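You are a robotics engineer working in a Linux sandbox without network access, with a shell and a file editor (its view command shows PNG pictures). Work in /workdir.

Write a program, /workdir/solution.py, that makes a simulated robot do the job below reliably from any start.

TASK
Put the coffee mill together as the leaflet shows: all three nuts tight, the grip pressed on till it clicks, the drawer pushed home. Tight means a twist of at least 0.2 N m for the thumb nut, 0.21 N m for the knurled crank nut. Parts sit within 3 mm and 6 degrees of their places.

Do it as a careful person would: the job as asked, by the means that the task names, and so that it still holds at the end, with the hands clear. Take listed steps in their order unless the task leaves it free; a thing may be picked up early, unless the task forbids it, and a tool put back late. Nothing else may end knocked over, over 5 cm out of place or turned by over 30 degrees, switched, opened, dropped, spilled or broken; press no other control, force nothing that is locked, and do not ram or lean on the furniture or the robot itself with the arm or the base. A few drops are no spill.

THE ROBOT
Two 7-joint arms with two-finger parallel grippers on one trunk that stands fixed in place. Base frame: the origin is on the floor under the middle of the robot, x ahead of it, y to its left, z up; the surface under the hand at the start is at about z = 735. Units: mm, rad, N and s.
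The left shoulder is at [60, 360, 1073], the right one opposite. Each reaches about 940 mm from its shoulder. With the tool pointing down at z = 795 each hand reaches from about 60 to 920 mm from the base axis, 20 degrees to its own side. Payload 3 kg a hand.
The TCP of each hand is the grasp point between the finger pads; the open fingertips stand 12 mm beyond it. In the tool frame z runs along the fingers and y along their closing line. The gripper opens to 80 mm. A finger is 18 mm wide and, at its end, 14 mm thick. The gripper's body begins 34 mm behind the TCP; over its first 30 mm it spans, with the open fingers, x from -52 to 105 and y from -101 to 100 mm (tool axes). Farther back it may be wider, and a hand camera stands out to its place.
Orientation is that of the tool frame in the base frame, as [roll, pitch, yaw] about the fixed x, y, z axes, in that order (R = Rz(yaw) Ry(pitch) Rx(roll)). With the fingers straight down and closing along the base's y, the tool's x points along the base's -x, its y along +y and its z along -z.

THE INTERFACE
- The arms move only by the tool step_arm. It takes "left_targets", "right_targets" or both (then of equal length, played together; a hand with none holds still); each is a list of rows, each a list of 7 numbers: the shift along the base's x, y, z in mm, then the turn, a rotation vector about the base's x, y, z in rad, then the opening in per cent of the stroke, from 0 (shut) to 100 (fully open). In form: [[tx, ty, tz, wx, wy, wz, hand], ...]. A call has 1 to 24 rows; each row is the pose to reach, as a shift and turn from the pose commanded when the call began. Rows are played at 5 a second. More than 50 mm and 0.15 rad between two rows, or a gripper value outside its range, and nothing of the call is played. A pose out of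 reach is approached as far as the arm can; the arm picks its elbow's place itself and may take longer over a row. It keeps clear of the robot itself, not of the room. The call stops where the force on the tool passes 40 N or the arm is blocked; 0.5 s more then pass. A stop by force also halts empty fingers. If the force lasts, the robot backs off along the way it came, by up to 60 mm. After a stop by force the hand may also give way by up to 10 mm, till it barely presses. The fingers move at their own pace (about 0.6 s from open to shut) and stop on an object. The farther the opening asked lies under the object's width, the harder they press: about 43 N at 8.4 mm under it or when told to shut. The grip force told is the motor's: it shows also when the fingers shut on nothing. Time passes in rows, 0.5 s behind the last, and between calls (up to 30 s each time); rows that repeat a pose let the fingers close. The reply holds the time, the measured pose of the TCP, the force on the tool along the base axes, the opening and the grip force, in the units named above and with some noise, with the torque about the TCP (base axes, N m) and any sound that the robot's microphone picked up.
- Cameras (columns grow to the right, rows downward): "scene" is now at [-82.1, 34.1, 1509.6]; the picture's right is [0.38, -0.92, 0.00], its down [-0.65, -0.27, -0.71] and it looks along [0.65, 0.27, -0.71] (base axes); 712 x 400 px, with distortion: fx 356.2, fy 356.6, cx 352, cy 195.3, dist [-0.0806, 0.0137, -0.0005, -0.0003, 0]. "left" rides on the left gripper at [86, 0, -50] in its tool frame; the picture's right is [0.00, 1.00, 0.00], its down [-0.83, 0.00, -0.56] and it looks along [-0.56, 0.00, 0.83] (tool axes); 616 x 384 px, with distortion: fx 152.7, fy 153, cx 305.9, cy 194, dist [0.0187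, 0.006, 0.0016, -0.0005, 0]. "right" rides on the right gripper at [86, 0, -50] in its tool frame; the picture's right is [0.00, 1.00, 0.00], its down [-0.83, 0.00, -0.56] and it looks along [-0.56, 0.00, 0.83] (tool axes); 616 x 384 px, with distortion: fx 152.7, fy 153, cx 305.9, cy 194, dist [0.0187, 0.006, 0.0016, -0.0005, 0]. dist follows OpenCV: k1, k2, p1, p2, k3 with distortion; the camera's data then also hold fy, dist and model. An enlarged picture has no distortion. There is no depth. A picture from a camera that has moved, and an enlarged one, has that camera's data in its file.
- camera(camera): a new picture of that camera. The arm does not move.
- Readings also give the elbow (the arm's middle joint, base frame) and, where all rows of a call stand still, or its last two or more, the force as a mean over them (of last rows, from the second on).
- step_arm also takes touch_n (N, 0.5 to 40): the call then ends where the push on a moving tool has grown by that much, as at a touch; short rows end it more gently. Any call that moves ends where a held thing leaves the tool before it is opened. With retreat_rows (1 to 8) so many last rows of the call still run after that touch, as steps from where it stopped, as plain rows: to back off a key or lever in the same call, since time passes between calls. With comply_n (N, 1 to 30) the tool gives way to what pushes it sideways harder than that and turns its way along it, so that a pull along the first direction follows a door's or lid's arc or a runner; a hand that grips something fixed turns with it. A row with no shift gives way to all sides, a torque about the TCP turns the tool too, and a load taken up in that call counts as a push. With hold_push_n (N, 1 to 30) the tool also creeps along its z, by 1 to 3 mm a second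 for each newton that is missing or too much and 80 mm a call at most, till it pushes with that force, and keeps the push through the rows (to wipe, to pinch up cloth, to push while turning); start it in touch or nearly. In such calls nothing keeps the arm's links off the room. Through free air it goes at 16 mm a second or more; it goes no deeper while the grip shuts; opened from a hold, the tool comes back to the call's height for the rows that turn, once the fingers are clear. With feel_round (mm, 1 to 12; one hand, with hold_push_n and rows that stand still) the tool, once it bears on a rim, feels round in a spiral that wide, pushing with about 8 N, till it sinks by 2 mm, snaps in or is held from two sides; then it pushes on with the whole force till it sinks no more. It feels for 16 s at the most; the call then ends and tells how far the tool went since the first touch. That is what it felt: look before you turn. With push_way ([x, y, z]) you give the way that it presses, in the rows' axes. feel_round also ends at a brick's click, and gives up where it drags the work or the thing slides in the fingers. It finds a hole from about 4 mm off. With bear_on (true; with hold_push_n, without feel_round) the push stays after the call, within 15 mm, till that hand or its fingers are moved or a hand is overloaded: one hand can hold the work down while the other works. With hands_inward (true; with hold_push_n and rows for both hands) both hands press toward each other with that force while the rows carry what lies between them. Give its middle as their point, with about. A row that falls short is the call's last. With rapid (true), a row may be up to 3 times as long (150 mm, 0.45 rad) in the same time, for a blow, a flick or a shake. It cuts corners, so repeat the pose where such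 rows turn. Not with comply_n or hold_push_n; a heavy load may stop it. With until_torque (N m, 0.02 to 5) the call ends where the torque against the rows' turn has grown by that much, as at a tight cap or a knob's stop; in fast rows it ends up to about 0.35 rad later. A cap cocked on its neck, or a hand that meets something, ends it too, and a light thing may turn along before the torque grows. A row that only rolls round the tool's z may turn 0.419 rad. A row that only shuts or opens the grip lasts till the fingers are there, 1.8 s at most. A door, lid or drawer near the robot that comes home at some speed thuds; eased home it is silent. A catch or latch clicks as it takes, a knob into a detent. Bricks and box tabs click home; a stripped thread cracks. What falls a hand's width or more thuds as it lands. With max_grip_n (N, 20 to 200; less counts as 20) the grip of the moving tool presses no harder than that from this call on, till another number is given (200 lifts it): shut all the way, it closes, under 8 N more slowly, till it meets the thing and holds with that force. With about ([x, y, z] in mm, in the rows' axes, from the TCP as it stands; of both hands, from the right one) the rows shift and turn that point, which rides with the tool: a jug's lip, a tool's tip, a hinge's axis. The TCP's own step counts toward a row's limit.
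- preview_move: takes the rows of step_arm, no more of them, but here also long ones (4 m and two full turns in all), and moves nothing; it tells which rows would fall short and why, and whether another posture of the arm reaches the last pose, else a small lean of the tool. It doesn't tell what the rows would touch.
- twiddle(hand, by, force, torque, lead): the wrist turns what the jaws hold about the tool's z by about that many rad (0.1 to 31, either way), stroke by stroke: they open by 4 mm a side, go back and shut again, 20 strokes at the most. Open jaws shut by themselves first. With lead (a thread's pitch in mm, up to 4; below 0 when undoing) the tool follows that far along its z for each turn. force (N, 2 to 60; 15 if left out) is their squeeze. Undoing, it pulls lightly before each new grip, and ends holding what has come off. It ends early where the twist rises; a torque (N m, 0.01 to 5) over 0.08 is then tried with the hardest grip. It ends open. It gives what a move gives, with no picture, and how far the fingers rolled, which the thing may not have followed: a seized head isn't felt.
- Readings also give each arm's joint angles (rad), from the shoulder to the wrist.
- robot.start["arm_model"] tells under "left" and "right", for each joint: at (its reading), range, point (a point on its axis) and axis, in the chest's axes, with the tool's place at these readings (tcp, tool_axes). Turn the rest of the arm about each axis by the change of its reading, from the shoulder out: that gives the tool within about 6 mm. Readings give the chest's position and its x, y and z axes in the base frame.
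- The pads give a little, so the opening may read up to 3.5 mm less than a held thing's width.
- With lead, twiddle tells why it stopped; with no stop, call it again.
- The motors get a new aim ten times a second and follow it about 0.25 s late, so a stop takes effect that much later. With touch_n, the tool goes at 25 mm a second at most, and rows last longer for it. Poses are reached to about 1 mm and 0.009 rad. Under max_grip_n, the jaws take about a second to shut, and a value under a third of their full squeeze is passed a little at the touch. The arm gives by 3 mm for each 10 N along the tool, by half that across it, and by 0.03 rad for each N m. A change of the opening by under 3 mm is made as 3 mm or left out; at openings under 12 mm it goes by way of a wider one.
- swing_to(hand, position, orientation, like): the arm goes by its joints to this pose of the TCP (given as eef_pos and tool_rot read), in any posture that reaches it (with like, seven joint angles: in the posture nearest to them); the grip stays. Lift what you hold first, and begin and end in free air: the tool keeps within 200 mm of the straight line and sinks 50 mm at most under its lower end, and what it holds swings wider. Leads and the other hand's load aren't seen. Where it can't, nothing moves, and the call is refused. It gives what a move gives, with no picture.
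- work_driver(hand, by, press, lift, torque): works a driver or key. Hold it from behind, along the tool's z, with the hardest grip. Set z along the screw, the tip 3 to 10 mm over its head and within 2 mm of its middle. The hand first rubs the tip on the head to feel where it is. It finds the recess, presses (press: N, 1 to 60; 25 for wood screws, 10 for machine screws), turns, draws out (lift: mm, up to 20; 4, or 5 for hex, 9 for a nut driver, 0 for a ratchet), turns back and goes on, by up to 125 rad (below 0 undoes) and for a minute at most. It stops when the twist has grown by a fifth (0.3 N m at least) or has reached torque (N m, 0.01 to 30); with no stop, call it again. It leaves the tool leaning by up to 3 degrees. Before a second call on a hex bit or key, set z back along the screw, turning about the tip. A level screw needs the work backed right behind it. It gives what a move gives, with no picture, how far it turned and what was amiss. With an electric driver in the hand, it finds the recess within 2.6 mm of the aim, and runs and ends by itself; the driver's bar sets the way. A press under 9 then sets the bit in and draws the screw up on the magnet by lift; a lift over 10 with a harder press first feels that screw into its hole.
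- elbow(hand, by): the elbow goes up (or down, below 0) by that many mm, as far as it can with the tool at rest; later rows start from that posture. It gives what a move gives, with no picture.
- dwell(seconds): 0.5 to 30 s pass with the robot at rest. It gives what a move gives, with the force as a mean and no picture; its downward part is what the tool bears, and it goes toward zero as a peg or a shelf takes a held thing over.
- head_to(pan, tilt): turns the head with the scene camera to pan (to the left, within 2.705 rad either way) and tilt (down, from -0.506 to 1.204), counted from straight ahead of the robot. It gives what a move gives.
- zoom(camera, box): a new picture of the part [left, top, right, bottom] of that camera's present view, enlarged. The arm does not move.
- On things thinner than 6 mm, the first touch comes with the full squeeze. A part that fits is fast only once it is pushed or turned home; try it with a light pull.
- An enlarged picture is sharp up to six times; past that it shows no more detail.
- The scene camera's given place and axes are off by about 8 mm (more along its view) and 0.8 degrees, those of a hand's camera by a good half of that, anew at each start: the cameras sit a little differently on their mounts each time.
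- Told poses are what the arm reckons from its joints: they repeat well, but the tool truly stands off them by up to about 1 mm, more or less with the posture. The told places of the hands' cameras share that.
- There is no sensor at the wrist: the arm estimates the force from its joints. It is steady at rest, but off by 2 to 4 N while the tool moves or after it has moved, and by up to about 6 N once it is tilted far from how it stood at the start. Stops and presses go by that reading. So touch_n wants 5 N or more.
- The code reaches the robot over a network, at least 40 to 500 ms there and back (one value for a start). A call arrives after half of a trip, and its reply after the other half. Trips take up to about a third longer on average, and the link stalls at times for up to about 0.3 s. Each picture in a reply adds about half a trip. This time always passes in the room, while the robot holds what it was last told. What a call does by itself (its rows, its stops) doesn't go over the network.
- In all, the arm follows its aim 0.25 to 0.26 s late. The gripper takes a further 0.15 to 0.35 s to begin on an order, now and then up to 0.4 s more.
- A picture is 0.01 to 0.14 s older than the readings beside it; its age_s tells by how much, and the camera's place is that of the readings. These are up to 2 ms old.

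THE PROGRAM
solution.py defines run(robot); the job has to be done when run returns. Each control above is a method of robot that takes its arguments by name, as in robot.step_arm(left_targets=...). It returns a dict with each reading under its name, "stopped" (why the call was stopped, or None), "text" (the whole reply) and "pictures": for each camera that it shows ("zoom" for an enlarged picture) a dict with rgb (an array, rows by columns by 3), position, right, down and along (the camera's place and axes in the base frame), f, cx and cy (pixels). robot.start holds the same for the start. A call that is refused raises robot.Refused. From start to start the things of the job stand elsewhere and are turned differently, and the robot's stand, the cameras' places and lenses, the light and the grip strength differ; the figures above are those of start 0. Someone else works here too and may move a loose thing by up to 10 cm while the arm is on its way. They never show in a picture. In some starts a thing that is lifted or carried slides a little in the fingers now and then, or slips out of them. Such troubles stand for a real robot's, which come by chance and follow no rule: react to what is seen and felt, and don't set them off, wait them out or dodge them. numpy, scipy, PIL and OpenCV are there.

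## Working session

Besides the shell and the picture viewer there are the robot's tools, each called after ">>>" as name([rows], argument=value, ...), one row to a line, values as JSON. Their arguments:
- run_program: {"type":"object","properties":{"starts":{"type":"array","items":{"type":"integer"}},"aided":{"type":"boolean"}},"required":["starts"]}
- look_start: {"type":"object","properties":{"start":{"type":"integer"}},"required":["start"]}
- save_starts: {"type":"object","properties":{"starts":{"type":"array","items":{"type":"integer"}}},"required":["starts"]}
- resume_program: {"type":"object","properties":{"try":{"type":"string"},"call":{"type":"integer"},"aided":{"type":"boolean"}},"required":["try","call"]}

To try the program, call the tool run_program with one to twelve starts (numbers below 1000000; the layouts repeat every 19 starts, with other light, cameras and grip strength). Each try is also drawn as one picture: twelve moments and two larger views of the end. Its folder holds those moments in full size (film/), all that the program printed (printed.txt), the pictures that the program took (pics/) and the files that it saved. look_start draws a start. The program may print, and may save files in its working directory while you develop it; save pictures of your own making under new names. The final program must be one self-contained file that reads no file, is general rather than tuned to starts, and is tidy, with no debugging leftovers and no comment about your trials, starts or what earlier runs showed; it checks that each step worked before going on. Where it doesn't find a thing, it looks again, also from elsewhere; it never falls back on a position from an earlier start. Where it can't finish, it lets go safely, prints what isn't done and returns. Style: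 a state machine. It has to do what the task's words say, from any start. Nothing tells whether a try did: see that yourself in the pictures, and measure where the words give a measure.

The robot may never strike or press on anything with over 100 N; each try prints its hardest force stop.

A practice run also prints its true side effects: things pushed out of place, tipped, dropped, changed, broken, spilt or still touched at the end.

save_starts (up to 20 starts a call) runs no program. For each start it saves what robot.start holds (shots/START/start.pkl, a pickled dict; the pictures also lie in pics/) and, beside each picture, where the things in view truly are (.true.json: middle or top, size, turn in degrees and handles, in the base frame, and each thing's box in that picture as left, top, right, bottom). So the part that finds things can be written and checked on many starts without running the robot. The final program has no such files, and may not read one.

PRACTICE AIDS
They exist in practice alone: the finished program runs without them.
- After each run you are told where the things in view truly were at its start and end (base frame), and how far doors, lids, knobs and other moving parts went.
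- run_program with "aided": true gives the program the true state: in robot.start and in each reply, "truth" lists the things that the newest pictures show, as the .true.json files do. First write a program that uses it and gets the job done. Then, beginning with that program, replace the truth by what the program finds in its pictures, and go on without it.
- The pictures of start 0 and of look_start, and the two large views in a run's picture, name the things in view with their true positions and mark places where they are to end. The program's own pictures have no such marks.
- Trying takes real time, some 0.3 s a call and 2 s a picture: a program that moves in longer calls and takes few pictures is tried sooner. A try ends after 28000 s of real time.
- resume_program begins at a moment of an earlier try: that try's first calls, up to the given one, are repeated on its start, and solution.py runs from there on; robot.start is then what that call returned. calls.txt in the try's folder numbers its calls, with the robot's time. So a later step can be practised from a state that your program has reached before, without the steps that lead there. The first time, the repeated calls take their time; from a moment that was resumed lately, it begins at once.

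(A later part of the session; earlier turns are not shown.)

```bash
cd /workdir && cat dev/e_meas.py && cat mk.sh && cat mkfinal.py && ls dev runs | head -150
```

```text
def run(robot):
    j=resumed(robot,57,done=tuple(STEPS),cal=False)
    for a in j.arms:
        a.jaws(80); print('cal',a.calibrate())
    j.shift_mill(flat(547,466,TABLE,np.radians(179)))
    case,crank,spindle,nut,grip=(j.things[n] for n in('case','crank','spindle','knurled','grip'))
    main,helper=j.arms
    def yaws():
        j.call('camera',camera='left')
        return {k:[t[1] for t in true(k)] for k in('case','crank','knurled','thumb')}
    def probe(tag,limit,steps):
        middle=main.T; main.jaws(0); j.call('dwell',seconds=1.0); zero=main.read('wrist_torque')[2]
        print(tag,'gripped',main.width,'zero',zero,yaws())
        for k in range(1,steps):
            main.go(middle@flat(yaw=0.025*k)); j.call('dwell',seconds=0.6)
            twist=main.read('wrist_torque')[2]-zero
            print(f'   {tag} hand {np.degrees(yaw_of(inv(middle)@main.T)):.1f} twist {twist:.3f}',yaws())
            if abs(twist)>limit: break
        main.jaws(main.width+12); print(tag,'let go',yaws())
    j.sight_crank(main); j.block_crank(helper)
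    seat=STEPS['knurled'][1]@flat(yaw=helper.bearing(spindle.T)+PI-yaw_of(spindle.T))
    G=spindle.T@seat@nut.handling.grasps[0].T
    j.travel(main,raised(G,32)); j.sight_mill(main,G[:3,3]); G=spindle.T@seat@nut.handling.grasps[0].T
    main.opening=41; main.go(G,pace=5,touch_n=9)
    for k in range(7):
        main.go(G@flat(yaw=-0.5)); main.jaws(0)
        stop=main.go(G@flat(yaw=0.5),swing=0.03,until_torque=0.08); main.jaws(41); print('to stop',stop and stop[:50],yaws())
        if stop: break
    main.go(G@flat(yaw=-0.5)); probe('knurled',0.32,40)
    main.go(raised(main.T,45),pace=12); j.free_crank(helper)
    middle=j.sight_crank(main); turn=wrap(yaw_of(case.T)+PI/2-yaw_of(crank.T),PI)
    main.opening=41; main.move(raised(middle,30)@flat(yaw=turn/2),pace=12); main.go(middle@flat(yaw=turn/2),pace=5,touch_n=9)
    main.jaws(0); main.go(middle@flat(yaw=-turn/2),swing=0.08); main.jaws(41); main.go(raised(main.T,45),pace=12)
    j.sight_crank(main); grip.T=crank.T@STEPS['grip'][1]
    for name in('thumb1','thumb2'):
        th=j.things[name]
        g=min((hold(0,0,16,a) for a in(0,PI)),key=lambda g:trouble_at(main,th.T@g,38,j.cloud(th),0.2)+strain(main,th.T@g)*0.01)
        print(name,'room',gaps(main,th.T@g,38,j.cloud(th)).round())
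        main.opening=38; j.travel(main,raised(th.T@g,60)); j.sight_mill(main,th.T[:3,3])
        print('down',main.go(th.T@g,pace=5,touch_n=9)); probe(name,0.3,16); main.go(raised(main.T,70),pace=12)
    j.park(main)
#!/bin/bash
cd /workdir; cat src/*.py dev/common.py "$@" > solution.py; python3 -m py_compile solution.py
import glob,re
s=''.join(open(f).read() for f in sorted(glob.glob('/workdir/src/*.py')))
s=''.join(l for l in s.splitlines(True) if not l.strip().startswith('note('))
open('/workdir/solution.py','w').write(s); compile(s,'s','exec'); print(len(s.splitlines()),'lines')
dev:
aid.py
base.py
bundle.py
casefront.pkl
common.py
drop.py
drop2.py
dropstat.py
e1.py
e10.py
e11.py
e12.py
e13.py
e14.py
e15.py
e16.py
e17.py
e18.py
e19.py
e2.py
e3.py
e4.py
e5.py
e6.py
e7.py
e8.py
e9.py
e_crank.py
e_elbow.py
e_help.py
e_meas.py
eng.py
fitdims.py
found0.pkl
found1.pkl
found10.pkl
found11.pkl
found12.pkl
found13.pkl
found14.pkl
found15.pkl
found16.pkl
found17.pkl
found18.pkl
found2.pkl
found3.pkl
found4.pkl
found5.pkl
found6.pkl
found7.pkl
found8.pkl
found9.pkl
geo.py
got0.pkl
got1.pkl
got10.pkl
got11.pkl
got12.pkl
got13.pkl
got14.pkl
got15.pkl
got16.pkl
got17.pkl
got18.pkl
got2.pkl
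got3.pkl
got4.pkl
got5.pkl
got6.pkl
got7.pkl
got8.pkl
got9.pkl
grid.py
lib0.py
meas.py
s1.py
sub.py
t_case.py
t_case2.py
t_case3.py
t_crank.py
t_drawer.py
t_end.py
t_face.py
t_find.py
t_helper.py
t_ident.py
t_ident2.py
t_leaf.py
t_lean.py
t_path.py
t_plan.py
t_plan2.py
t_plan3.py
t_reg.py
t_show.py
t_spot.py
t_spot2.py
t_swivel.py
t_tint.py
t_tip.py
t_tip2.py
t_tip3.py
t_tip4.py
t_top.py
trace.py
tri.py

runs:
002_start1
003_start1
004_start1
005_start1
006_start0
007_start2
008_start2
009_start2
010_start2
011_start2
012_start2
013_start2
014_start2
015_start2
016_start2
017_start2
018_start0
018_start1
018_start17
018_start2
018_start3
019_start0
019_start1
019_start10
019_start11
019_start2
019_start3
019_start4
019_start5
019_start6
019_start7
019_start8
019_start9
020_start12
020_start13
020_start14
020_start15
020_start16
020_start17
020_start18
```

```bash
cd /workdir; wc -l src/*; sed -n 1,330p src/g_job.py
```

```text
   221 src/a_geom.py
    81 src/b_parts.py
   175 src/c_see.py
   279 src/c_zfind.py
   194 src/d_arm.py
    66 src/e_plan.py
   105 src/f_parts.py
   806 src/g_job.py
   189 src/h_states.py
  2116 total


# ---------------------------------------------------------------- planning, looking and handling

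IN_HAND = np.array([3, 0.3, 3, 0.02, 0.1, 0.02])
FIXED = (0.15, 0.15, 0.15, 0.002, 0.002, 0.002)
ON_SEAT = (0.7, 0.7, 3, 0.03, 0.03, 0.05)
THREAD_PITCH, STROKE = 1.0, 0.6
THUMB_TWIST, SNUG_TWIST, CRANK_TWIST = 0.32, 0.25, 0.5


class Lost(Trouble):
    """A thing is not where it was thought to be."""

    def __init__(self, thing, how="is not where it was"):
        super().__init__(f"the {thing.kind} {how}")
        self.thing = thing


class Awry(Trouble):
    """A held part has shifted so far that its pose is not known."""


class Plan(NamedTuple):
    cost: float
    arm: Arm = None
    grasp: Grasp = None
    goal: np.ndarray = None     # the seat, in the frame of what the part sits on, or a place on the table
    direct: bool = True


def best_of(plans):
    return min([Plan(np.inf), *plans], key=lambda plan: plan.cost)


class Skills:
    def __init__(self, robot):
        self.robot, self.reading = robot, robot.start
        self.arms = [Arm(self, "left"), Arm(self, "right")]
        self.things = {}
        self.top, self.missing, self.snapped = None, [], False

    def call(self, name, **arguments):
        try:
            reply = getattr(self.robot, name)(**arguments)
        except self.robot.Refused as refusal:
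            raise Trouble(f"the robot refused: {refusal}")
        if "left_eef_pos" in reply:
            self.reading = reply
        self.snapped |= any(line.startswith("heard") and ("snap" in line or "click" in line) for line in reply["text"].splitlines())
        return reply

    def standing(self, *without):
        """The things whose places are known."""
        return [thing for thing in self.things.values()
                if thing not in without and (thing.on_mill or thing not in self.missing)]

    def cloud(self, *without):
        return np.vstack([thing.cloud for thing in self.standing(*without) if thing.held is None])

    def other(self, arm):
        return self.arms[arm is self.arms[0]]

    def base(self, part):
        return self.things[STEPS[part.name][0]]

    def park(self, arm):
        arm.cramped = False
        try:
            if arm.off(arm.rest) > 30:
                arm.move(*route(arm, arm.rest, self.cloud()), arm.rest, within=15)
        except Trouble:
            if arm.load or not arm.cramped:
                raise
            arm.swing(arm.rest, REST_JOINTS)

    def travel(self, arm, goal):
        """Takes a hand to a pose, coming down slowly; the other arm gets out of the way first."""
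        if "helper" not in self.things:
            self.park(self.other(arm))
            if arm.cramped and not arm.load:
                self.park(arm)
        if arm.off(arm.rest) < 30:
            arm.raise_elbow()
        arm.move(*route(arm, goal, self.cloud()), within=20)
        if arm.off(goal) > 1.5:
            arm.move(goal, pace=12, touch_n=15)

    # ------------------------------------------------------------ planning

    def make_plan(self, part):
        """The best way to fit a part, or else to set it down so that it can be taken up better."""
        cloud, how, known = self.cloud(part), part.handling, {}

        def cost(arm, T, grasp, wider=15, least=3.0, rises=(0, 45, 100)):
            T, opening = T @ grasp.T, grasp.width + wider
            key = (arm.side, opening, (np.round(T, 2) + 0.0).tobytes())
            if key not in known:
                known[key] = trouble_at(arm, T, opening, cloud, least, rises) + tilt_of(T @ DOWN)
            return known[key]

        def seatings(arm, grasp):
            for turn in ROUND if tipped(part.T) else how.turns:
                seat = STEPS[part.name][1] @ flat(yaw=turn)
                T = self.base(part).T @ seat
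                if part.kind == "drawer":
                    yield Plan(cost(arm, T @ flat(y=-DRAWER_CLEAR), grasp)
                               + cost(arm, T @ flat(y=-DRAWER_HELD), grasp, rises=(0, 45)), arm, grasp, seat)
                else:
                    yield Plan(cost(arm, raised(T, max(how.deep, 0) + 3), grasp, 8, 0.2), arm, grasp, seat)

        def rightings(arm, grasp):
            """Ways to set a tipped part down so that it falls upright, or from its head onto its side."""
            for pitch in PITCHES + (0.97,):
                T = grounded(part.shape, hold(pitch=pitch) @ inv(grasp.T), TABLE)
                T = raised(T, max(0, 3.5 - over_table(T @ grasp.T, 0)))
                short = abs(tilt_of(T) - (PI / 2 if tilt_of(part.T) > 2.2 else 0))
                for spot, yaw in product(spots[:3], ROUND[::2]) if short < (0.65 if part.kind == "crank" else 0.4) else ():
                    goal = flat(*spot, 0, yaw) @ T
                    yield Plan(cost(arm, goal, grasp) + 14 * max(0, short - 0.17), arm, grasp, goal, False)

        def finish(T):
            return best_of(plan._replace(cost=plan.cost + cost(plan.arm, T, plan.grasp)) for plan in endings)

        spots = list(self.free_spots(part, cloud))
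        grasps, carries, ways = how.grasps, how.carries, seatings
        if tipped(part.T):
            grasps, carries, ways = part.turning_grasps(), [], seatings if part.kind == "spindle" else rightings
        endings = [plan for plan in (best_of(ways(arm, grasp)) for arm in self.arms for grasp in grasps) if plan.arm]
        best = finish(part.T)
        if best.cost < 9 or not endings or part.kind == "spindle" and not tipped(part.T):
            return best
        takes = [Plan(cost(arm, part.T, grasp) + 3 * (grasp.width < 10), arm, grasp) for arm in self.arms for grasp in grasps + carries]
        takes = sorted((plan for plan in takes if np.isfinite(plan.cost)), key=lambda plan: plan.cost)[:6]
        relay = Plan(np.inf)
        for spot, yaw in product(spots, ROUND[::2]):
            T = flat(*spot, 0, yaw) @ part.set_on_table(tipped(part.T))
            then = finish(T).cost
            if then < min(relay.cost, best.cost - 3):
                relay = best_of([relay] + [Plan(take.cost + cost(take.arm, T, take.grasp) + then, take.arm, take.grasp, T, False)
                                           for take in takes])
        return relay if relay.arm else best

    def rate_spots(self, part, cloud, spots):
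        """How roomy and how handy for both arms places on the table are, and whether the part fits there."""
        radius = np.linalg.norm((part.cloud - part.middle)[:, :2], axis=1).max()
        room = cKDTree(cloud[:, :2]).query(spots)[0] - radius
        tall = cKDTree(cloud[cloud[:, 2] > TABLE + 40, :2]).query(spots)[0]
        edge = inside_by(self.top, spots) - radius
        far = np.max([np.linalg.norm(spots - arm.shoulder[:2], axis=-1) for arm in self.arms], 0)
        score = np.minimum(room, 50) + np.minimum(tall, 130) / 2 + np.minimum(edge, 70) - np.maximum(far, 690) / 3
        return score, (room > 15) & (edge > 15)

    def free_spots(self, part, cloud, count=5):
        (x0, y0), (x1, y1) = self.top.min(0), self.top.max(0)
        spots = np.stack(np.meshgrid(np.arange(x0, x1, 15), np.arange(y0, y1, 15)), -1).reshape(-1, 2)
        score, fits = self.rate_spots(part, cloud, spots)
        score[~fits] = -np.inf
        while count and np.isfinite(score.max()):
            spot, count = spots[score.argmax()], count - 1
            score[np.linalg.norm(spots - spot, axis=1) < 80] = -np.inf
            yield spot

    def topple_plan(self, part):
        """The best stroke of the shut fingertips that tips a part over towards its foot."""
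        others, cloud, points, plans = self.cloud(part), self.cloud(), part.cloud, []
        across, centre = part.T[:3, np.ptp(part.shape.ends, axis=0)[:2].argmin()], points.mean(0)
        for way in unit(np.array([-part.T[:3, 2]] if tilt_of(part.T) < 2.2 else [across, -across]) * (1, 1, 0)):
            hinge, ahead = np.cross((0, 0, 1), way), (points - centre) @ way
            band = abs((points - centre) @ hinge) < 9
            top, foot = points[band, 2].max(), ahead[points[:, 2] < points[:, 2].min() + 1.5].max()
            height = top - 0.15 * (top - TABLE)
            contact = np.r_[(centre + way * ahead[band & (points[:, 2] > height)].min())[:2], height]
            pivot = flat(*(centre + way * foot)[:2], TABLE)
            swept = np.vstack([apply(about(pivot, share * min(tilt_of(part.T), PI / 2) * hinge), points) for share in (0.4, 0.7, 1)])
            if (cKDTree(others).query(swept)[0] < 2.5).mean() > 0.005 or inside_by(self.top, swept).min() < 0:
                continue
            angles = np.linspace(0, np.arctan2(foot, centre[2] - TABLE) + 0.45, 4)
            path = [contact - 12 * way] + [apply(about(pivot, angle * hinge), contact) for angle in angles]
            for arm, yaw, pitch in product(self.arms, ROUND[::6] + np.arctan2(way[1], way[0]), PITCHES):
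                hand = hold(yaw=yaw, pitch=pitch)
                stroke = [pose(point - fingertips(hand, way - (0, 0, 1))) @ hand for point in path]
                plans.append(Plan(trouble_at(arm, stroke[0], 0, cloud, 2) + trouble_at(arm, stroke[-1], 0, others, 2, (0, 45))
                                  + 2 * abs(pitch) + 2 * abs(hand[:3, 1] @ way), arm, goal=stroke))
        return best_of(plans)

    def shove_plan(self, part):
        """The best stroke of the shut fingertips that pushes a hemmed-in part towards open table."""
        others, cloud, points, middle = self.cloud(part), self.cloud(), part.cloud[:, :2], part.middle[:2]
        tree, plans, steps = cKDTree(others[:, :2]), [], np.arange(0, 130, 10)
        for heading in ROUND:
            way, side = rot((0, 0, heading))[:2, :2].T
            path = points + way * steps[:, None, None]
            edge, brushes = inside_by(self.top, path).min(1), np.cumsum((tree.query(path)[0] < 3).mean(1))
            worth = self.rate_spots(part, others, middle + way * steps[:, None])[0]
            gain = np.where((edge >= min(20, edge[0])) & (brushes < 0.6), (worth - worth[0]) / 5 - 6 * brushes, 0)
            behind = ((points - middle)[abs((points - middle) @ side) < 12] @ way).min() - 21
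            for arm, yaw, pitch in product(self.arms, ROUND[::2], PITCHES) if gain.max() > 0 else ():
                start = hold(*middle + behind * way, TABLE + 17, yaw, pitch)
                cost = trouble_at(arm, start, 0, cloud, 2)
                for k in range(3, len(steps), 3) if np.isfinite(cost) else ():
                    end = flat(*(steps[k] + 10) * way) @ start
                    if gain[k] <= 0 or not np.isfinite(trouble_at(arm, end, 0, others, 2, (0,))):
                        break
                    plans.append(Plan(cost / 2 - gain[k], arm, goal=(start, end)))
        return best_of(plans)

    def give_way_plan(self, case):
        """The best stroke of the shut fingertips that pushes the mill away from the part that is wanted."""
        cloud, plans = self.cloud(), []

        def gap(shift):
            return PLINTH.distance(apply(inv(pose(shift) @ case.T), self.part.cloud)).min()

        for heading, far in product(ROUND, (40, 70)) if gap((0, 0, 0)) < 60 else ():
            way = rot((0, 0, heading))[:, 0]
            square, gain = abs(way @ case.T[:3, :2]), gap(far * way) - gap(0 * way)
            if square.max() > 0.85 and gain > 15 and self.slides_freely(far * way[:2]):
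                T = pose(far * way) @ case.T
                contact = apply(case.T, (0, 0, DECK - 18)) - way / (square / (73.9, 57.8)).max()
                worth = gain / 8 - self.mill_cost(T)
                for arm, yaw, pitch in product(self.arms, ROUND[::6] + heading, PITCHES):
                    hand = hold(yaw=yaw, pitch=pitch)
                    start, touch, end = (pose(contact + s * way - fingertips(hand, way)) @ hand for s in (-14, 0, far))
                    plans.append(Plan(trouble_at(arm, start, 0, cloud, 2) + strain(arm, end) - worth
                                      + trouble_at(arm, touch, 0, cloud[cloud[:, 2] > TABLE + DECK + 3], 6), arm, goal=(start, end)))
        return best_of(plans)

    def mill_cost(self, T):
        """How awkward a place for the mill is: for the arms' reach, and for putting the drawer in."""
        near, far = sorted(np.linalg.norm(arm.shoulder[:2] - T[:2, 3]) for arm in self.arms)
        fixed = np.vstack([self.things[name].cloud for name in ("leaflet", "block")])
        front = min(trouble_at(arm, T @ STEPS["drawer"][1] @ flat(y=-DRAWER_CLEAR) @ grasp.T, 72, fixed, 3)
                    for arm in self.arms for grasp in HANDLING["drawer"].grasps)
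        return max(0, near - 680) / 8 + max(0, far - 960) / 8 + min(front, 20)

    def slides_freely(self, shift):
        """Whether the mill can be slid that far over the table without meeting anything."""
        case, loose = self.things["case"], self.cloud(*[thing for thing in self.things.values() if thing.on_mill])
        room = [PLINTH.distance(apply(inv(flat(*s * shift) @ case.T), loose)) for s in np.linspace(0, 1, 9)]
        return (inside_by(self.top, apply(flat(*shift) @ case.T, corners_of(PLINTH))).min() > 10
                and (np.min(room, 0) > np.minimum(12, room[0] - 1)).all())

    def way_down(self, arm):
        """A plan to put the load out of the hand: the spindle into its block, any other part onto the table."""
        part, cloud = arm.load, self.cloud()
        if part.kind == "spindle":
            places = [raised(self.things["block"].T, BLOCK)]
        else:
            places = [flat(*spot) @ part.set_on_table(tipped(part.T)) for spot in self.free_spots(part, cloud)]
        goals = [about(flat(*middle_of(part.shape, T)), (0, 0, yaw)) @ T for T in places for yaw in ROUND[::2]]
        return best_of(Plan(trouble_at(arm, raised(T, 3) @ inv(part.held), arm.width + 14, cloud, 3), arm, goal=T, direct=False)
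                       for T in goals)

    def vantage(self, arms, point, far, earlier=(), side=None):
        """Brings a hand's camera to look at a point from that far, by choice from one side and not as it did earlier."""
        cloud, plans = self.cloud(), []
        for arm, yaw, pitch in product(arms, ROUND[::2], (0, 0.35)):
            T = hold(*point, yaw, pitch) @ flat(far / 6 - 28, 0, -far)
            eye = (T @ arm.mount)[:3, 3]
            hidden = to_segment(cloud, eye, point + 30 * unit(eye - point)).min() < 15
            hidden += 2 * (side is not None and unit(eye - point) @ side < 0.15)
            stale = sum(max(0, 1 - np.linalg.norm(eye - view.T[:3, 3]) / 250) for view in earlier)
            way = np.linalg.norm((T - arm.T)[:3, 3]) / 400
            plans.append(Plan(trouble_at(arm, T, 80, cloud, 10, (0, 30)) + 4 * hidden + 6 * stale + pitch + way, arm, goal=T))
        _, arm, _, T, _ = best_of(plans)
        if arm:
            arm.opening = arm.opening if arm.load else 80
            self.travel(arm, T)
        return arm

    def mill_shift(self, helper):
        """The shortest free slide over the table that brings the crank's end within the helping hand's reach."""
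        case = self.things["case"]
        for far, aside in product(range(0, 160, 10), (0, -0.3, 0.3, -0.6, 0.6, -0.9, 0.9)):
            shift = -far * rot((0, 0, helper.bearing(case.T) + aside))[:2, 0]
            crank = flat(*shift) @ case.T @ STEPS["spindle"][1] @ STEPS["crank"][1]
            if self.crank_stop(helper, crank).cost < 3 and (far == 0 or self.slides_freely(shift)):
                return shift
        return np.zeros(2)

    def pushing_pose(self, arm, home):
        """The pose, in the drawer's frame, in which the shut fingertips best push on its knob."""
        cloud, found = self.cloud(self.things["drawer"]), []
        for yaw, lean in product(ROUND[abs(np.sin(ROUND)) > 0.6], (0.3, 0.45, 0.6, 0.75, 0.9)):
            T = pose(turn=rot((lean, 0, 0))) @ hold(yaw=yaw)
            T = pose(KNOB - fingertips(T, (0, 1, 0))) @ T
            found.append(Plan(2 * abs(np.cos(yaw)) + trouble_at(arm, home @ T, 0, cloud, 3, (0,))
                              + trouble_at(arm, home @ flat(y=-DRAWER_HELD - 20) @ T, 0, cloud, 3), arm, goal=T))
        if best_of(found).arm is None:
            raise Trouble("the hand has no room in front of the drawer")
        return best_of(found).goal

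    # ------------------------------------------------------------ looking over the table

    def survey(self, ahead, aside):
        """Finds the table's top and what stands on it, from three stations high over it."""
        camera = camera_pose(self.robot.start["pictures"]["scene"])
        middle = camera[1, 3] + camera[1, 2] * (TABLE - camera[2, 3]) / camera[2, 2]
        main, other = self.arms if middle > 0 else self.arms[::-1]
        stations, wides = [], []
        for arm, offset in ((other, -310), (main, 390), (main, 40)):
            arm.move(arm.over(arm.T, TABLE + 350), flat(ahead, middle + main.sign * (offset + aside), TABLE + 350) @ DOWN, rest=1)
            arm.calibrated = arm.calibrated or arm.calibrate()
            stations.append(arm.overlook())
            wides.append([arm.zoom(arm.lens.centre + (0, 50), 0.55)])
            if arm is other:
                arm.move(raised(arm.T, arm.rest[2, 3] - arm.T[2, 3]), arm.rest)
        chart = Chart(stations, (320, middle - 780), (960, middle + 780))
        wide = Chart(wides, (500, middle - 700), (1010, middle + 800))
        self.top = chart.table_top()
        chart.allowed = inside_by(self.top, chart.cells) > 8
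        found = {kind: facing(T, stations) for kind, T in chart.find(["case"], 2)}
        if not found:
            raise Trouble("the case is not to be seen")
        wide.explain(SHAPES["case"], found["case"])
        found.update(wide.find(["leaflet"], 5))
        if "leaflet" not in found:
            raise Trouble("the leaflet is not to be seen")
        chart.explain(SHAPES["leaflet"], found["leaflet"])
        found.update(chart.find(["drawer", "hopper", "bridge", "stand", "crank", "ring"], 3))
        found.update(chart.find(["thumb1", "thumb2", "grip", "knurled"], 5, chart.clutter(5)))
        if "stand" in found:
            found.update(block=found["stand"], spindle=raised(found["stand"], BLOCK))
        self.things = {name: Thing(name, found.get(name, found["case"])) for name in ("case", "leaflet", "block", *STEPS)}
        self.missing = [self.things[name] for name in STEPS if name not in found]

    def seek(self, thing):
        """Looks for a thing, first round its last place and then all over the table; tells whether it was found."""
        arms, earlier, tried = [arm for arm in self.arms if arm.load] or self.arms, [], []
```

```bash
cd /workdir && cat dev/common.py dev/trace.py
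```

```text
import pickle, os, time
np.set_printoptions(precision=2,suppress=True,linewidth=200)
_print=print
def print(*a,**k):
    with open('log.txt','a') as f: _print(*a,file=f)
    if str(a[0]).startswith(('Not done','The mill')): _print(*a)
def desc(T):
    return f'{T[:3,3].round(2)} yaw {np.degrees(yaw_of(T)):.2f} tilt {np.degrees(rotvec((flat(yaw=-yaw_of(T))@T)[:3,:3])[:2]).round(2)}'
NAMES=dict(case='coffee mill case',ring='ring burr',spindle='burr spindle',hopper='brass mill hopper',bridge='bearing bridge',crank='mill crank',drawer='wooden mill drawer',thumb='thumb nut',knurled='knurled crank nut',grip='crank grip',block='spindle block')
class D: n=0; job=None; truth=None; pics=True; fits=[]
def overlay(view,items,name,s=1.0):
    im=cv2.resize(view.rgb[...,::-1],None,fx=s,fy=s,interpolation=cv2.INTER_CUBIC)
    for shape,T in items:
        E=view.outline(shape,T,7/view.scale(T[:3,3]))
        for u in view.project(apply(T,E[:,:3])): cv2.circle(im,(int((u[0]+.5)*s*8-4),int((u[1]+.5)*s*8-4)),6,(255,0,255),-1,cv2.LINE_AA,3)
    cv2.imwrite(f'o{D.n:03d}_{name}.jpg',im,[1,92])
_refine=refine
def refine(shape,T,views,spread,*a,**k):
    T2,q=_refine(shape,T,views,spread,*a,**k)
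    if not D.job.things: return T2,q
    kind=next((k for k,s in SHAPES.items() if s is shape),'x')
    print(f'   [{D.n}] fit {kind} {desc(T2)} share {q:.2f} | moved {desc(inv(T)@T2)}')
    if D.pics: overlay(views[-1],[(shape,T2)],kind)
    v=views[-1]; pickle.dump((kind,v.rgb,v.f,v.centre,v.T,T2,D.job.reading),open(f'f{D.n:03d}_{kind}.pkl','wb'))
    return T2,q
_call=Skills.call
def call(s,name,**k):
    D.n+=1; D.job=s
    r=_call(s,name,**k)
    if r.get('truth'): D.truth=r['truth']
    if name not in('zoom','camera'):
        extra=[l for l in r['text'].split('\n') if not l.startswith(('t:','left_','right_','chest','head ','left joints','right joints','stops so far'))]
        if extra or r['stopped']: print("   !",D.n,name,str(extra or r["stopped"]).replace("the force on the tool changed by as much as was asked; the commanded pose now lies on the row's line, as far along as the tool got","TOUCH")[:260])
    return r
Skills.call=call
def show(a,tag=''):
    print(f'[{D.n}]',tag,'t',a.job.reading['t'],desc(a.T@DOWN),'F',a.force,'M',a.read('wrist_torque'),'w',a.width,a.read('grip_force'))
def true(kind): return [(t['centre'],t['yaw'],t['tilt']) for t in D.truth if t['name']==NAMES[kind]]
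def from_truth(things):
    out={}
    for kind,name in NAMES.items():
        for i,t in enumerate([t for t in things if t['name']==name]):
            T=flat(*t['centre'][:2],t['foot_top_z'][0]-.5+8*(kind=='spindle'),np.radians(t['yaw']))@flat(-39.7*(kind=='crank'),-31.3*(kind=='drawer'))
            nm=kind+(str(i+1) if kind=='thumb' else ''); out[nm]=Thing(nm,T)
    out['block']=Thing('block',raised(out['spindle'].T,-14))
    return out
def all_truth(n):
    import json
    best={}
    for c in('scene','left','right'):
        ts=json.load(open(f'/workdir/shots/{n%19}/pics/000_{c}.true.json'))['things']
        for t in ts: best[(t['name'],tuple(t['centre']))]=t
    return list(best.values())
def scene(j,P,rad,name):
    v=View(j.robot.start['pictures']['scene']); P=np.array(P,float); uv=v.project(P); h=max(30,rad*v.scale(P))
    uv=np.clip(uv,[h*1.78+1,h+1],[711-h*1.78,399-h])
    r=j.call('zoom',camera='scene',box=[float(x) for x in(uv[0]-h*1.78,uv[1]-h,uv[0]+h*1.78,uv[1]+h)])
    cv2.imwrite(f'o{D.n:03d}_{name}.jpg',r['pictures']['zoom']['rgb'][...,::-1])
def say(r): print('   TEXT',[l for l in r['text'].split('\n') if not l.startswith(('t:','left_','right_','chest','head ','left joints','right joints','stops so far'))],{k:v for k,v in r.items() if not k.startswith(('left_','right_','chest','head','text','truth','pictures'))})

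def note(tag,T): print(f'   [{D.n}] {tag}',desc(T))
def setup(robot,n):
    j=Job(robot); D.job=j; j.things=from_truth(all_truth(n)); j.scene_lens=View(robot.start['pictures']['scene'])
    found,top=pickle.load(open(f'/workdir/dev/got{n%19}.pkl','rb')); j.top=top
    z0=j.things['drawer'].T[2,3]
    for t in j.things.values(): t.T[2,3]+=734.5-z0
    j.things['leaflet']=Thing('leaflet',found['leaflet'])
    return j
def which(robot):
    c=[t for t in robot.start['truth'] if t['name']==NAMES['case']][0]['centre']
    return min(range(19),key=lambda n:np.linalg.norm(from_truth(all_truth(n))['case'].T[:2,3]-c[:2]))
def resumed(robot,n,done=(),cal=True):
    st=pickle.load(open(f'/workdir/shots/{n}/start.pkl','rb')); robot.start.update(st)
    j=setup(robot,n); j.call('dwell',seconds=.5); seen=[]
    for c in('scene','left','right'): j.call('camera',camera=c); seen+=[t for t in D.truth if t not in seen]
    D.truth=seen
    for name in ('case',)+tuple(STEPS):
        th=j.things[name]; t=true(th.kind)
        if name in done:
            th.T=j.base(th).T@STEPS[name][1]; th.done=th.on_mill=True
            if name in('spindle','crank'): th.T=flat(*th.T[:3,3],np.radians(t[0][1]))
        elif t and th.kind!='thumb': th.T=flat(*t[0][0][:2],TABLE+14*(name=='spindle'),np.radians(t[0][1]))@flat(-39.7*(name=='crank'),-31.3*(name=='drawer'))
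    for a in j.arms:
        a.opening=a.width
        if cal and a.width>20: print('cal',a.calibrate())
    return j
def trace(name):
    f=getattr(Job,name)
    def g(s):
        if name!='on_choose': print('>>>',name,s.part and s.part.name,'t',s.reading['t'],'w',s.plan.arm and s.plan.arm.width,'call',D.n)
        r=f(s)
        if name=='on_survey':
            for t in s.things.values(): print('   FOUND',t.name,desc(t.T),t in s.missing)
        if name=='on_choose' and r is State.FETCH: p=s.plan; print('>>> PLAN',s.part.name,f'{p.cost:.1f}',p.arm.side,p.direct,desc(p.grasp.T@DOWN))
        if name=='on_check' and D.truth: print('   TRUE',true(s.part.kind),'case',true('case'),'crank',true('crank'))
        if name=='on_finish' and 'case' in s.things: scene(s,apply(s.things['case'].T,(0,0,90)),170,'end')
        return r
    setattr(Job,name,g)
for n in dir(Job):
    if n.startswith('on_'): trace(n)
SURV=dict(views=[],back=[])
_ov=Arm.overlook; _zm=Arm.zoom
def pack(a,v): return (v.rgb,v.f,v.centre,v.T,a.T,a.width)
def zoom(a,m,size):
    v=_zm(a,m,size)
    if not a.job.things:
        if size==0.29: SURV['views'].append(pack(a,v))
        if size==0.55:
            SURV['back'].append(pack(a,v))
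            if len(SURV['back'])==3: pickle.dump((camera_pose(a.job.robot.start['pictures']['scene']),SURV['views'],SURV['back'],None),open('survey.pkl','wb'))
    elif size==0.29: pickle.dump(pack(a,v),open(f'v{D.n:03d}.pkl','wb'))
    return v
Arm.zoom=zoom
_sp=Job.spot_part
def spot_part(j,arms,part,views,around,tried):
    pickle.dump((part.name,around,j.top,{t.name:t.T for t in j.standing()}),open(f'spot{D.n:03d}.pkl','wb'))
    if D.truth: print('   SPOT',D.n,part.name,around,'TRUE',true(part.kind))
    r=_sp(j,arms,part,views,around,tried); print('   SPOTTED',r,desc(part.T),part.middle); return r
Job.spot_part=spot_part

_cf=confirm
def confirm(kind,guesses,first,second):
    s,T=_cf(kind,guesses,first,second); print(f'   CONFIRM [{D.n}] {kind} {s:.2f} lean {np.degrees(tilt_of(T)):.0f}',middle_of(SHAPES[kind],T).round())
    overlay(second,[(SHAPES[kind],T)],'confirm_'+kind); return s,T

_sh=Job.shove
def shove(j,arm,thing,stroke):
    print('>>> STROKE',thing.name,arm.side,len(stroke),f'{j.plan.cost:.1f}',desc(stroke[0]@DOWN),'to',stroke[-1][:3,3],'thing',desc(thing.T))
    _sh(j,arm,thing,stroke)
Job.shove=shove
```

```bash
cd /workdir && sed -n 330,600p src/g_job.py
```

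```text
        arms, earlier, tried = [arm for arm in self.arms if arm.load] or self.arms, [], []
        (x0, y0), (x1, y1) = self.top.min(0), self.top.max(0)
        spots = [thing.middle[:2]] * 3 + [self.things["case"].T[:2, 3]] * 2
        for spot in spots + [(0.6 * x0 + 0.4 * x1, y) for y in np.linspace(y0 + 120, y1 - 120, 5)]:
            arm = self.vantage(arms, np.r_[spot, TABLE], 320, earlier)
            if arm:
                views = arm.overlook()
                earlier.append(views[0])
                if self.spot_mill(views) if thing.kind == "case" else self.spot_part(arms, thing, views, np.array(spot), tried):
                    return True
        return False

    def spot_mill(self, views):
        case, shape = self.things["case"], self.mill()[0]
        starts = search(shape, case.T, views, XY, 120, 3, [about(case.T, (0, 0, a * 0.05)) for a in range(-6, 7)])
        T, share = best_fit(shape, starts[:2], views, ON_TABLE)
        if share > 0.55:
            self.shift_mill(T)
        return share > 0.55

    def spot_part(self, arms, part, views, around, tried):
        """Tries what no known thing explains in these views as the part, and looks closely at the likeliest places."""
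        chart = Chart([views], around - 260, around + 260)
        chart.allowed = inside_by(self.top, chart.cells) > 12
        in_block = part.kind == "spindle" and part.width is None
        for thing in self.standing(*[self.things["block"]] * in_block):
            chart.explain(thing.shape, thing.T)
        reach = np.linalg.norm(np.ptp(part.shape.ends, axis=0)) / 2
        spots = chart.clutter(6) + [middle_of(part.shape, T) * (1, 1, 0) + (0, 0, TABLE)
                                    for T in chart.guesses("stand" if part.kind == "spindle" else part.kind, 2)]
        rated = [(score - np.linalg.norm(spot[:2] - around) / 1200, middle_of(part.shape, T) if score > 0.3 else spot)
                 for spot in spots for score, T in recognise(part.kind, spot, views, 12 + reach / 3, 2.5)[:1]]
        before = len(tried)
        for _, point in sorted(rated, key=lambda pair: -pair[0]):
            near = [np.linalg.norm(point - other) < 12 + reach / 2 for other in tried]
            if len(tried) < before + 3 and sum(near) < 2 and not any(near[before:]):
                tried.append(point)
                if self.identify(arms, part, point, reach):
                    return True
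        return False

    def identify(self, arms, part, point, reach):
        """Looks closely at a point from two sides; tells whether the part is there, and takes its pose."""
        arm = self.vantage(arms, point, 70 + reach)
        if arm is None:
            return False
        first, spot = self.view(arm, point, reach + 22, part), np.r_[point[:2], TABLE]
        fits = recognise(part.kind, spot, [first], 14, 1)[:3]
        if all(score < 0.65 for score, _ in fits):
            fits += recognise(part.kind, spot, [first], 8 + reach / 2, 2, leaning=True)[:3]
        score, T = max(fits, key=lambda fit: fit[0], default=(0, part.T))
        point = middle_of(part.shape, T)
        arm = score > SURE[part.kind] - 0.03 and self.vantage(arms, point, 70 + reach, [first])
        if not arm:
            return False
        score, T = confirm(part.kind, [T for score, T in fits if score > 0.29], first, self.view(arm, point, reach + 22, part))
        if score > SURE[part.kind]:
            part.T, part.sighted = T, True
            if part.kind == "spindle" and tilt_of(T) < 0.05:
                self.things["block"].T = raised(T, -BLOCK)
        return score > SURE[part.kind]

    # ------------------------------------------------------------ close looks

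    def view(self, arm, point, radius, *subjects):
        """A close picture round a point, with all that may hide the subjects."""
        view = arm.picture(point, radius)
        if arm.load:
            arm.load.T = arm.T @ arm.load.held
        view.blinds += [(thing.shape, thing.T) for thing in self.standing(*subjects) if np.linalg.norm(thing.T[:2, 3] - point[:2]) < 220]
        return view

    def portrait(self, arm, thing, T):
        ends = thing.shape.ends
        radius = np.linalg.norm(ends[1] - ends[0]) * 0.36 + (32 if thing.kind == "knurled" else 8)
        return self.view(arm, apply(T, ends.mean(0)), radius, thing)

    def locate(self, arm, thing, earlier=()):
        """Measures where a loose thing stands; earlier views of it make that finer."""
        view, shape = self.portrait(arm, thing, thing.T), thing.shape
        turns = spins(thing.kind, thing.T)[:1 if thing.sighted else None]
        T, share = settle(shape, search(shape, thing.T, [view], XY, 4 if earlier else 14, 1, turns)[0], [view])
        if share < 0.45 or not thing.sighted and not tinted(thing.kind, T, [view]):
            raise Lost(thing)
        if earlier and np.linalg.norm((T - thing.T)[:3, 3]) < 1.5:
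            T, share = settle(shape, T, [*earlier, view], (4, 3, 2.5))
        thing.T, thing.sighted = T, True
        return view

    def check_load(self, arm):
        """Measures how the load now lies in the fingers."""
        part = arm.load
        if not arm.holds():
            raise Lost(part, "has left the fingers")
        T = arm.T @ part.held
        view = self.portrait(arm, part, T)
        pivot = arm.T @ pose((0, 0, 5))
        pinched = part.kind == "hopper"
        spread = (3, 0.6, 3, 0.1, 0.1, 0.1) if pinched else IN_HAND
        _, unmoved = refine(part.shape, T, [view], FIXED, pivot, reaches=(2.5, 2.5))
        found, share = refine(part.shape, T, [view], spread, pivot)
        if max(share, unmoved) < 0.85 * part.share:
            others = (-0.1, 0, 0.1) if pinched else (0,)
            turns = [about(pivot, (a, b, c)) for a in others for b in np.arange(-6, 7) * 0.06 for c in others]
            starts = search(part.shape, T, [view], arm.T[:3, [0, 2]].T, 8, 1, turns)[:3]
            found, share = best_fit(part.shape, [found] + starts, [view], spread, pivot)
        if max(share, unmoved) < 0.5 * part.share:
            raise Awry(f"the {part.kind} lies awry in the fingers")
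        if share > unmoved + 0.06:
            part.held = inv(arm.T) @ found
        part.T = arm.T @ part.held

    def mill(self):
        """The shape of the case with the parts that stand still on it, and these things."""
        mounted = [thing for thing in self.things.values() if thing.on_mill and thing.kind not in ("crank", "grip")]
        return Solid(*[Placed(thing.shape, inv(self.things["case"].T) @ thing.T) for thing in mounted]), mounted

    def sight_mill(self, arm, point):
        """Measures where the mill now stands, from a picture that holds its middle and a point."""
        case, (shape, mounted) = self.things["case"], self.mill()
        middle = apply(case.T, (0, 0, DECK))
        view = self.view(arm, (point + middle) / 2, 55 + np.linalg.norm(point - middle) / 3, *mounted)
        spread = (2, 2, 0.25, 0.001, 0.001, 0.03)
        T, share = refine(shape, case.T, [view], spread)
        if share < 0.68:
            starts = search(shape, case.T, [view], XY, 15, 1.5, [about(case.T, (0, 0, a * 0.04)) for a in range(-4, 5)])
            T, share = best_fit(shape, [T] + starts[:2], [view], spread)
        if share < 0.5:
            raise Lost(case)
        self.shift_mill(T)
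        case.sighted = True

    def shift_mill(self, T):
        change = T @ inv(self.things["case"].T)
        for thing in self.things.values():
            if thing.on_mill:
                thing.T = change @ thing.T

    def sight_seat(self, arm, part):
        """Measures where a part's seat now is."""
        base = self.base(part)
        point = (base.T @ STEPS[part.name][1])[:3, 3] + (0, 0, 12)
        self.sight_mill(arm, point)
        if base.kind == "crank" or part.kind == "crank" and arm.load:
            radius, step = (45, 0.02) if base.kind == "crank" else (17, 0.05)
            view = self.view(arm, point, radius, base)
            starts = search(base.shape, base.T, [view], XY, 0.5, 0.5, [about(base.T, (0, 0, a * step)) for a in range(-15, 16)])
            T, share = best_fit(base.shape, starts[:3], [view], (0.3, 0.3, 0.3, 0.005, 0.005, 1.5 * step))
            if share < 0.4:
                raise Trouble(f"the {base.kind} is not to be seen")
            base.T = T

    def inspect(self, arm, part, seat):
        """Measures how far out of its seat a part that was let go stands."""
        self.sight_seat(arm, part)
        seat = self.base(part).T @ seat
        way = -seat[:3, 1] if part.kind == "drawer" else seat[:3, 2]
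        out = max((part.T - seat)[:3, 3] @ way, 0)
        start = pose(way * out / 2) @ seat @ flat(yaw=yaw_of(inv(seat) @ part.T))
        view = self.portrait(arm, part, start)
        spread = (0.7, 3, 0.7, 0.01, 0.01, 0.02) if part.kind == "drawer" else ON_SEAT
        droops = [about(start, (0, a, 0)) for a in np.arange(0, 0.19 if part.kind == "crank" else 0.01, 0.02)]
        turns = spins(part.kind, start) if part.kind == "spindle" else droops
        starts = search(part.shape, start, [view], (way, 0 * way), out / 2 + 4, 1, turns)
        T, share = best_fit(part.shape, starts[:2], [view], spread)
        note(f"inspect {part.name} {share:.2f}", inv(seat) @ T)
        if share < 0.42:
            raise Lost(part, "is not in its seat")
        part.T = T
        return (T - seat)[:3, 3] @ way

    def look_again(self, arm, part, seat):
        """Looks from other sides for a part that was not seen in its seat; tells whether it is there."""
        earlier = [arm.picture(part.middle, 50)]
        for _ in range(2):
            with suppress(Lost):
                if self.vantage([arm], part.middle, 110, earlier):
                    earlier.append(arm.picture(part.middle, 50))
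                    self.inspect(arm, part, seat)
                    return True
        return False

    # ------------------------------------------------------------ handling

    def get_clear(self, arm):
        """Lifts a hand from whatever it was doing; a drawer is first drawn out of the case."""
        part, case = arm.load, self.things["case"]
        if arm.off(arm.rest) > 30:
            if not part:
                arm.jaws(min(max(arm.opening, arm.width + 10), 80))
            elif part.kind == "drawer":
                x, y, z = (inv(case.T @ STEPS["drawer"][1]) @ arm.T @ part.held)[:3, 3]
                if abs(x) < 15 and z < 15 and -100 < y < 0:
                    arm.go(flat(*(-100 - y) * case.T[:2, 1]) @ arm.T, pace=5)
            arm.go(arm.over(arm.T, TABLE + 230), pace=12)
        self.free_crank(self.other(arm))

    def hover(self, part, grasp, extra=0):
        """The hand's pose over a grasp, with the fingertips just clear of the part."""
        T = part.T @ grasp.T
        return raised(T, part.cloud[:, 2].max() + 18 - T[2, 3] + extra)

    def approach(self, arm, part, grasp):
        """Looks closely at a part and what the hand will pass; returns the view and how far any of them was off."""
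        arm.opening = grasp.width + 15
        self.travel(arm, self.hover(part, grasp, 60))
        near = [thing for thing in self.standing(part, self.things["leaflet"]) if not thing.sighted
                and np.delete(gaps(arm, part.T @ grasp.T, arm.opening, thing.cloud), -4).min() < 14]
        before = [thing.cloud for thing in (part, *near)]
        view = self.locate(arm, part)
        for thing in near:
            with suppress(Lost):
                self.locate(arm, thing)
        return view, max(abs(thing.cloud - cloud).max() for thing, cloud in zip((part, *near), before))

    def pick(self, arm, part, grasp, earlier):
        arm.move(self.hover(part, grasp), pace=12, touch_n=12)
        self.locate(arm, part, [earlier])
        if arm.go(part.T @ grasp.T, pace=5, touch_n=9):
            raise Lost(part, "is not free to be taken")
        arm.jaws(0)
        if abs(arm.width - grasp.width) > 2.5:
            raise Lost(part, "is not between the fingers")
        part.held, part.width, part.share, arm.load = inv(arm.T) @ part.T, arm.width, 0.85, part
        if part.kind != "hopper":
            view = self.portrait(arm, part, part.T)
            T, share = refine(part.shape, part.T, [view], (1, 1, 0.15, 0.01, 0.01, 0.05), pose(part.T[:3, 3]))
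            part.held, part.share = inv(arm.T) @ T, max(share, 0.6)
        arm.move(raised(arm.T, 30), pace=10)
        self.check_load(arm)

    def release(self, arm, wider=9):
        part = arm.load
        part.T = arm.T @ part.held
        part.held = arm.load = None
        arm.jaws(arm.width + wider)

    def set_down(self, arm, T):
        part = arm.load
        self.travel(arm, raised(T @ inv(part.held), 25))
        with suppress(Awry):
            self.check_load(arm)
        arm.move(raised(T @ inv(part.held), 10), pace=8, touch_n=12)
        arm.go(raised(T @ inv(part.held), -1.5), pace=2, touch_n=6)
        self.release(arm, 14)
        part.T = T
        arm.move(raised(arm.T, 60), pace=15)

    def shove(self, arm, thing, stroke):
        arm.opening = 0
        self.travel(arm, stroke[0])
        arm.go(*stroke[1:], pace=4, touch_n=18 if thing.on_mill else 10)
        moved = flat(*(arm.T - stroke[0])[:2, 3]) @ thing.T
        if thing.on_mill:
            self.shift_mill(flat(*-12 * unit((stroke[-1] - stroke[0])[:2, 3])) @ moved)
        else:
            thing.T = moved
        arm.go(pose(10 * unit((stroke[0] - stroke[-1])[:3, 3] * (1, 1, 0))) @ arm.T, pace=10)
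        arm.move(raised(arm.T, 50), pace=12)

    def lower(self, arm, seat):
        """Lowers the load onto its seat; where it catches, it is lifted and tried again along a fine spiral."""
        part = arm.load
        base, how, rise = self.base(part), part.handling, part.handling.rise

        def left():
            return (inv(base.T @ seat) @ arm.T @ part.held)[2, 3]

        self.travel(arm, raised(base.T @ seat @ inv(part.held), rise + 1))
        for pecks in (12, 25, 45):
            self.check_load(arm)
```

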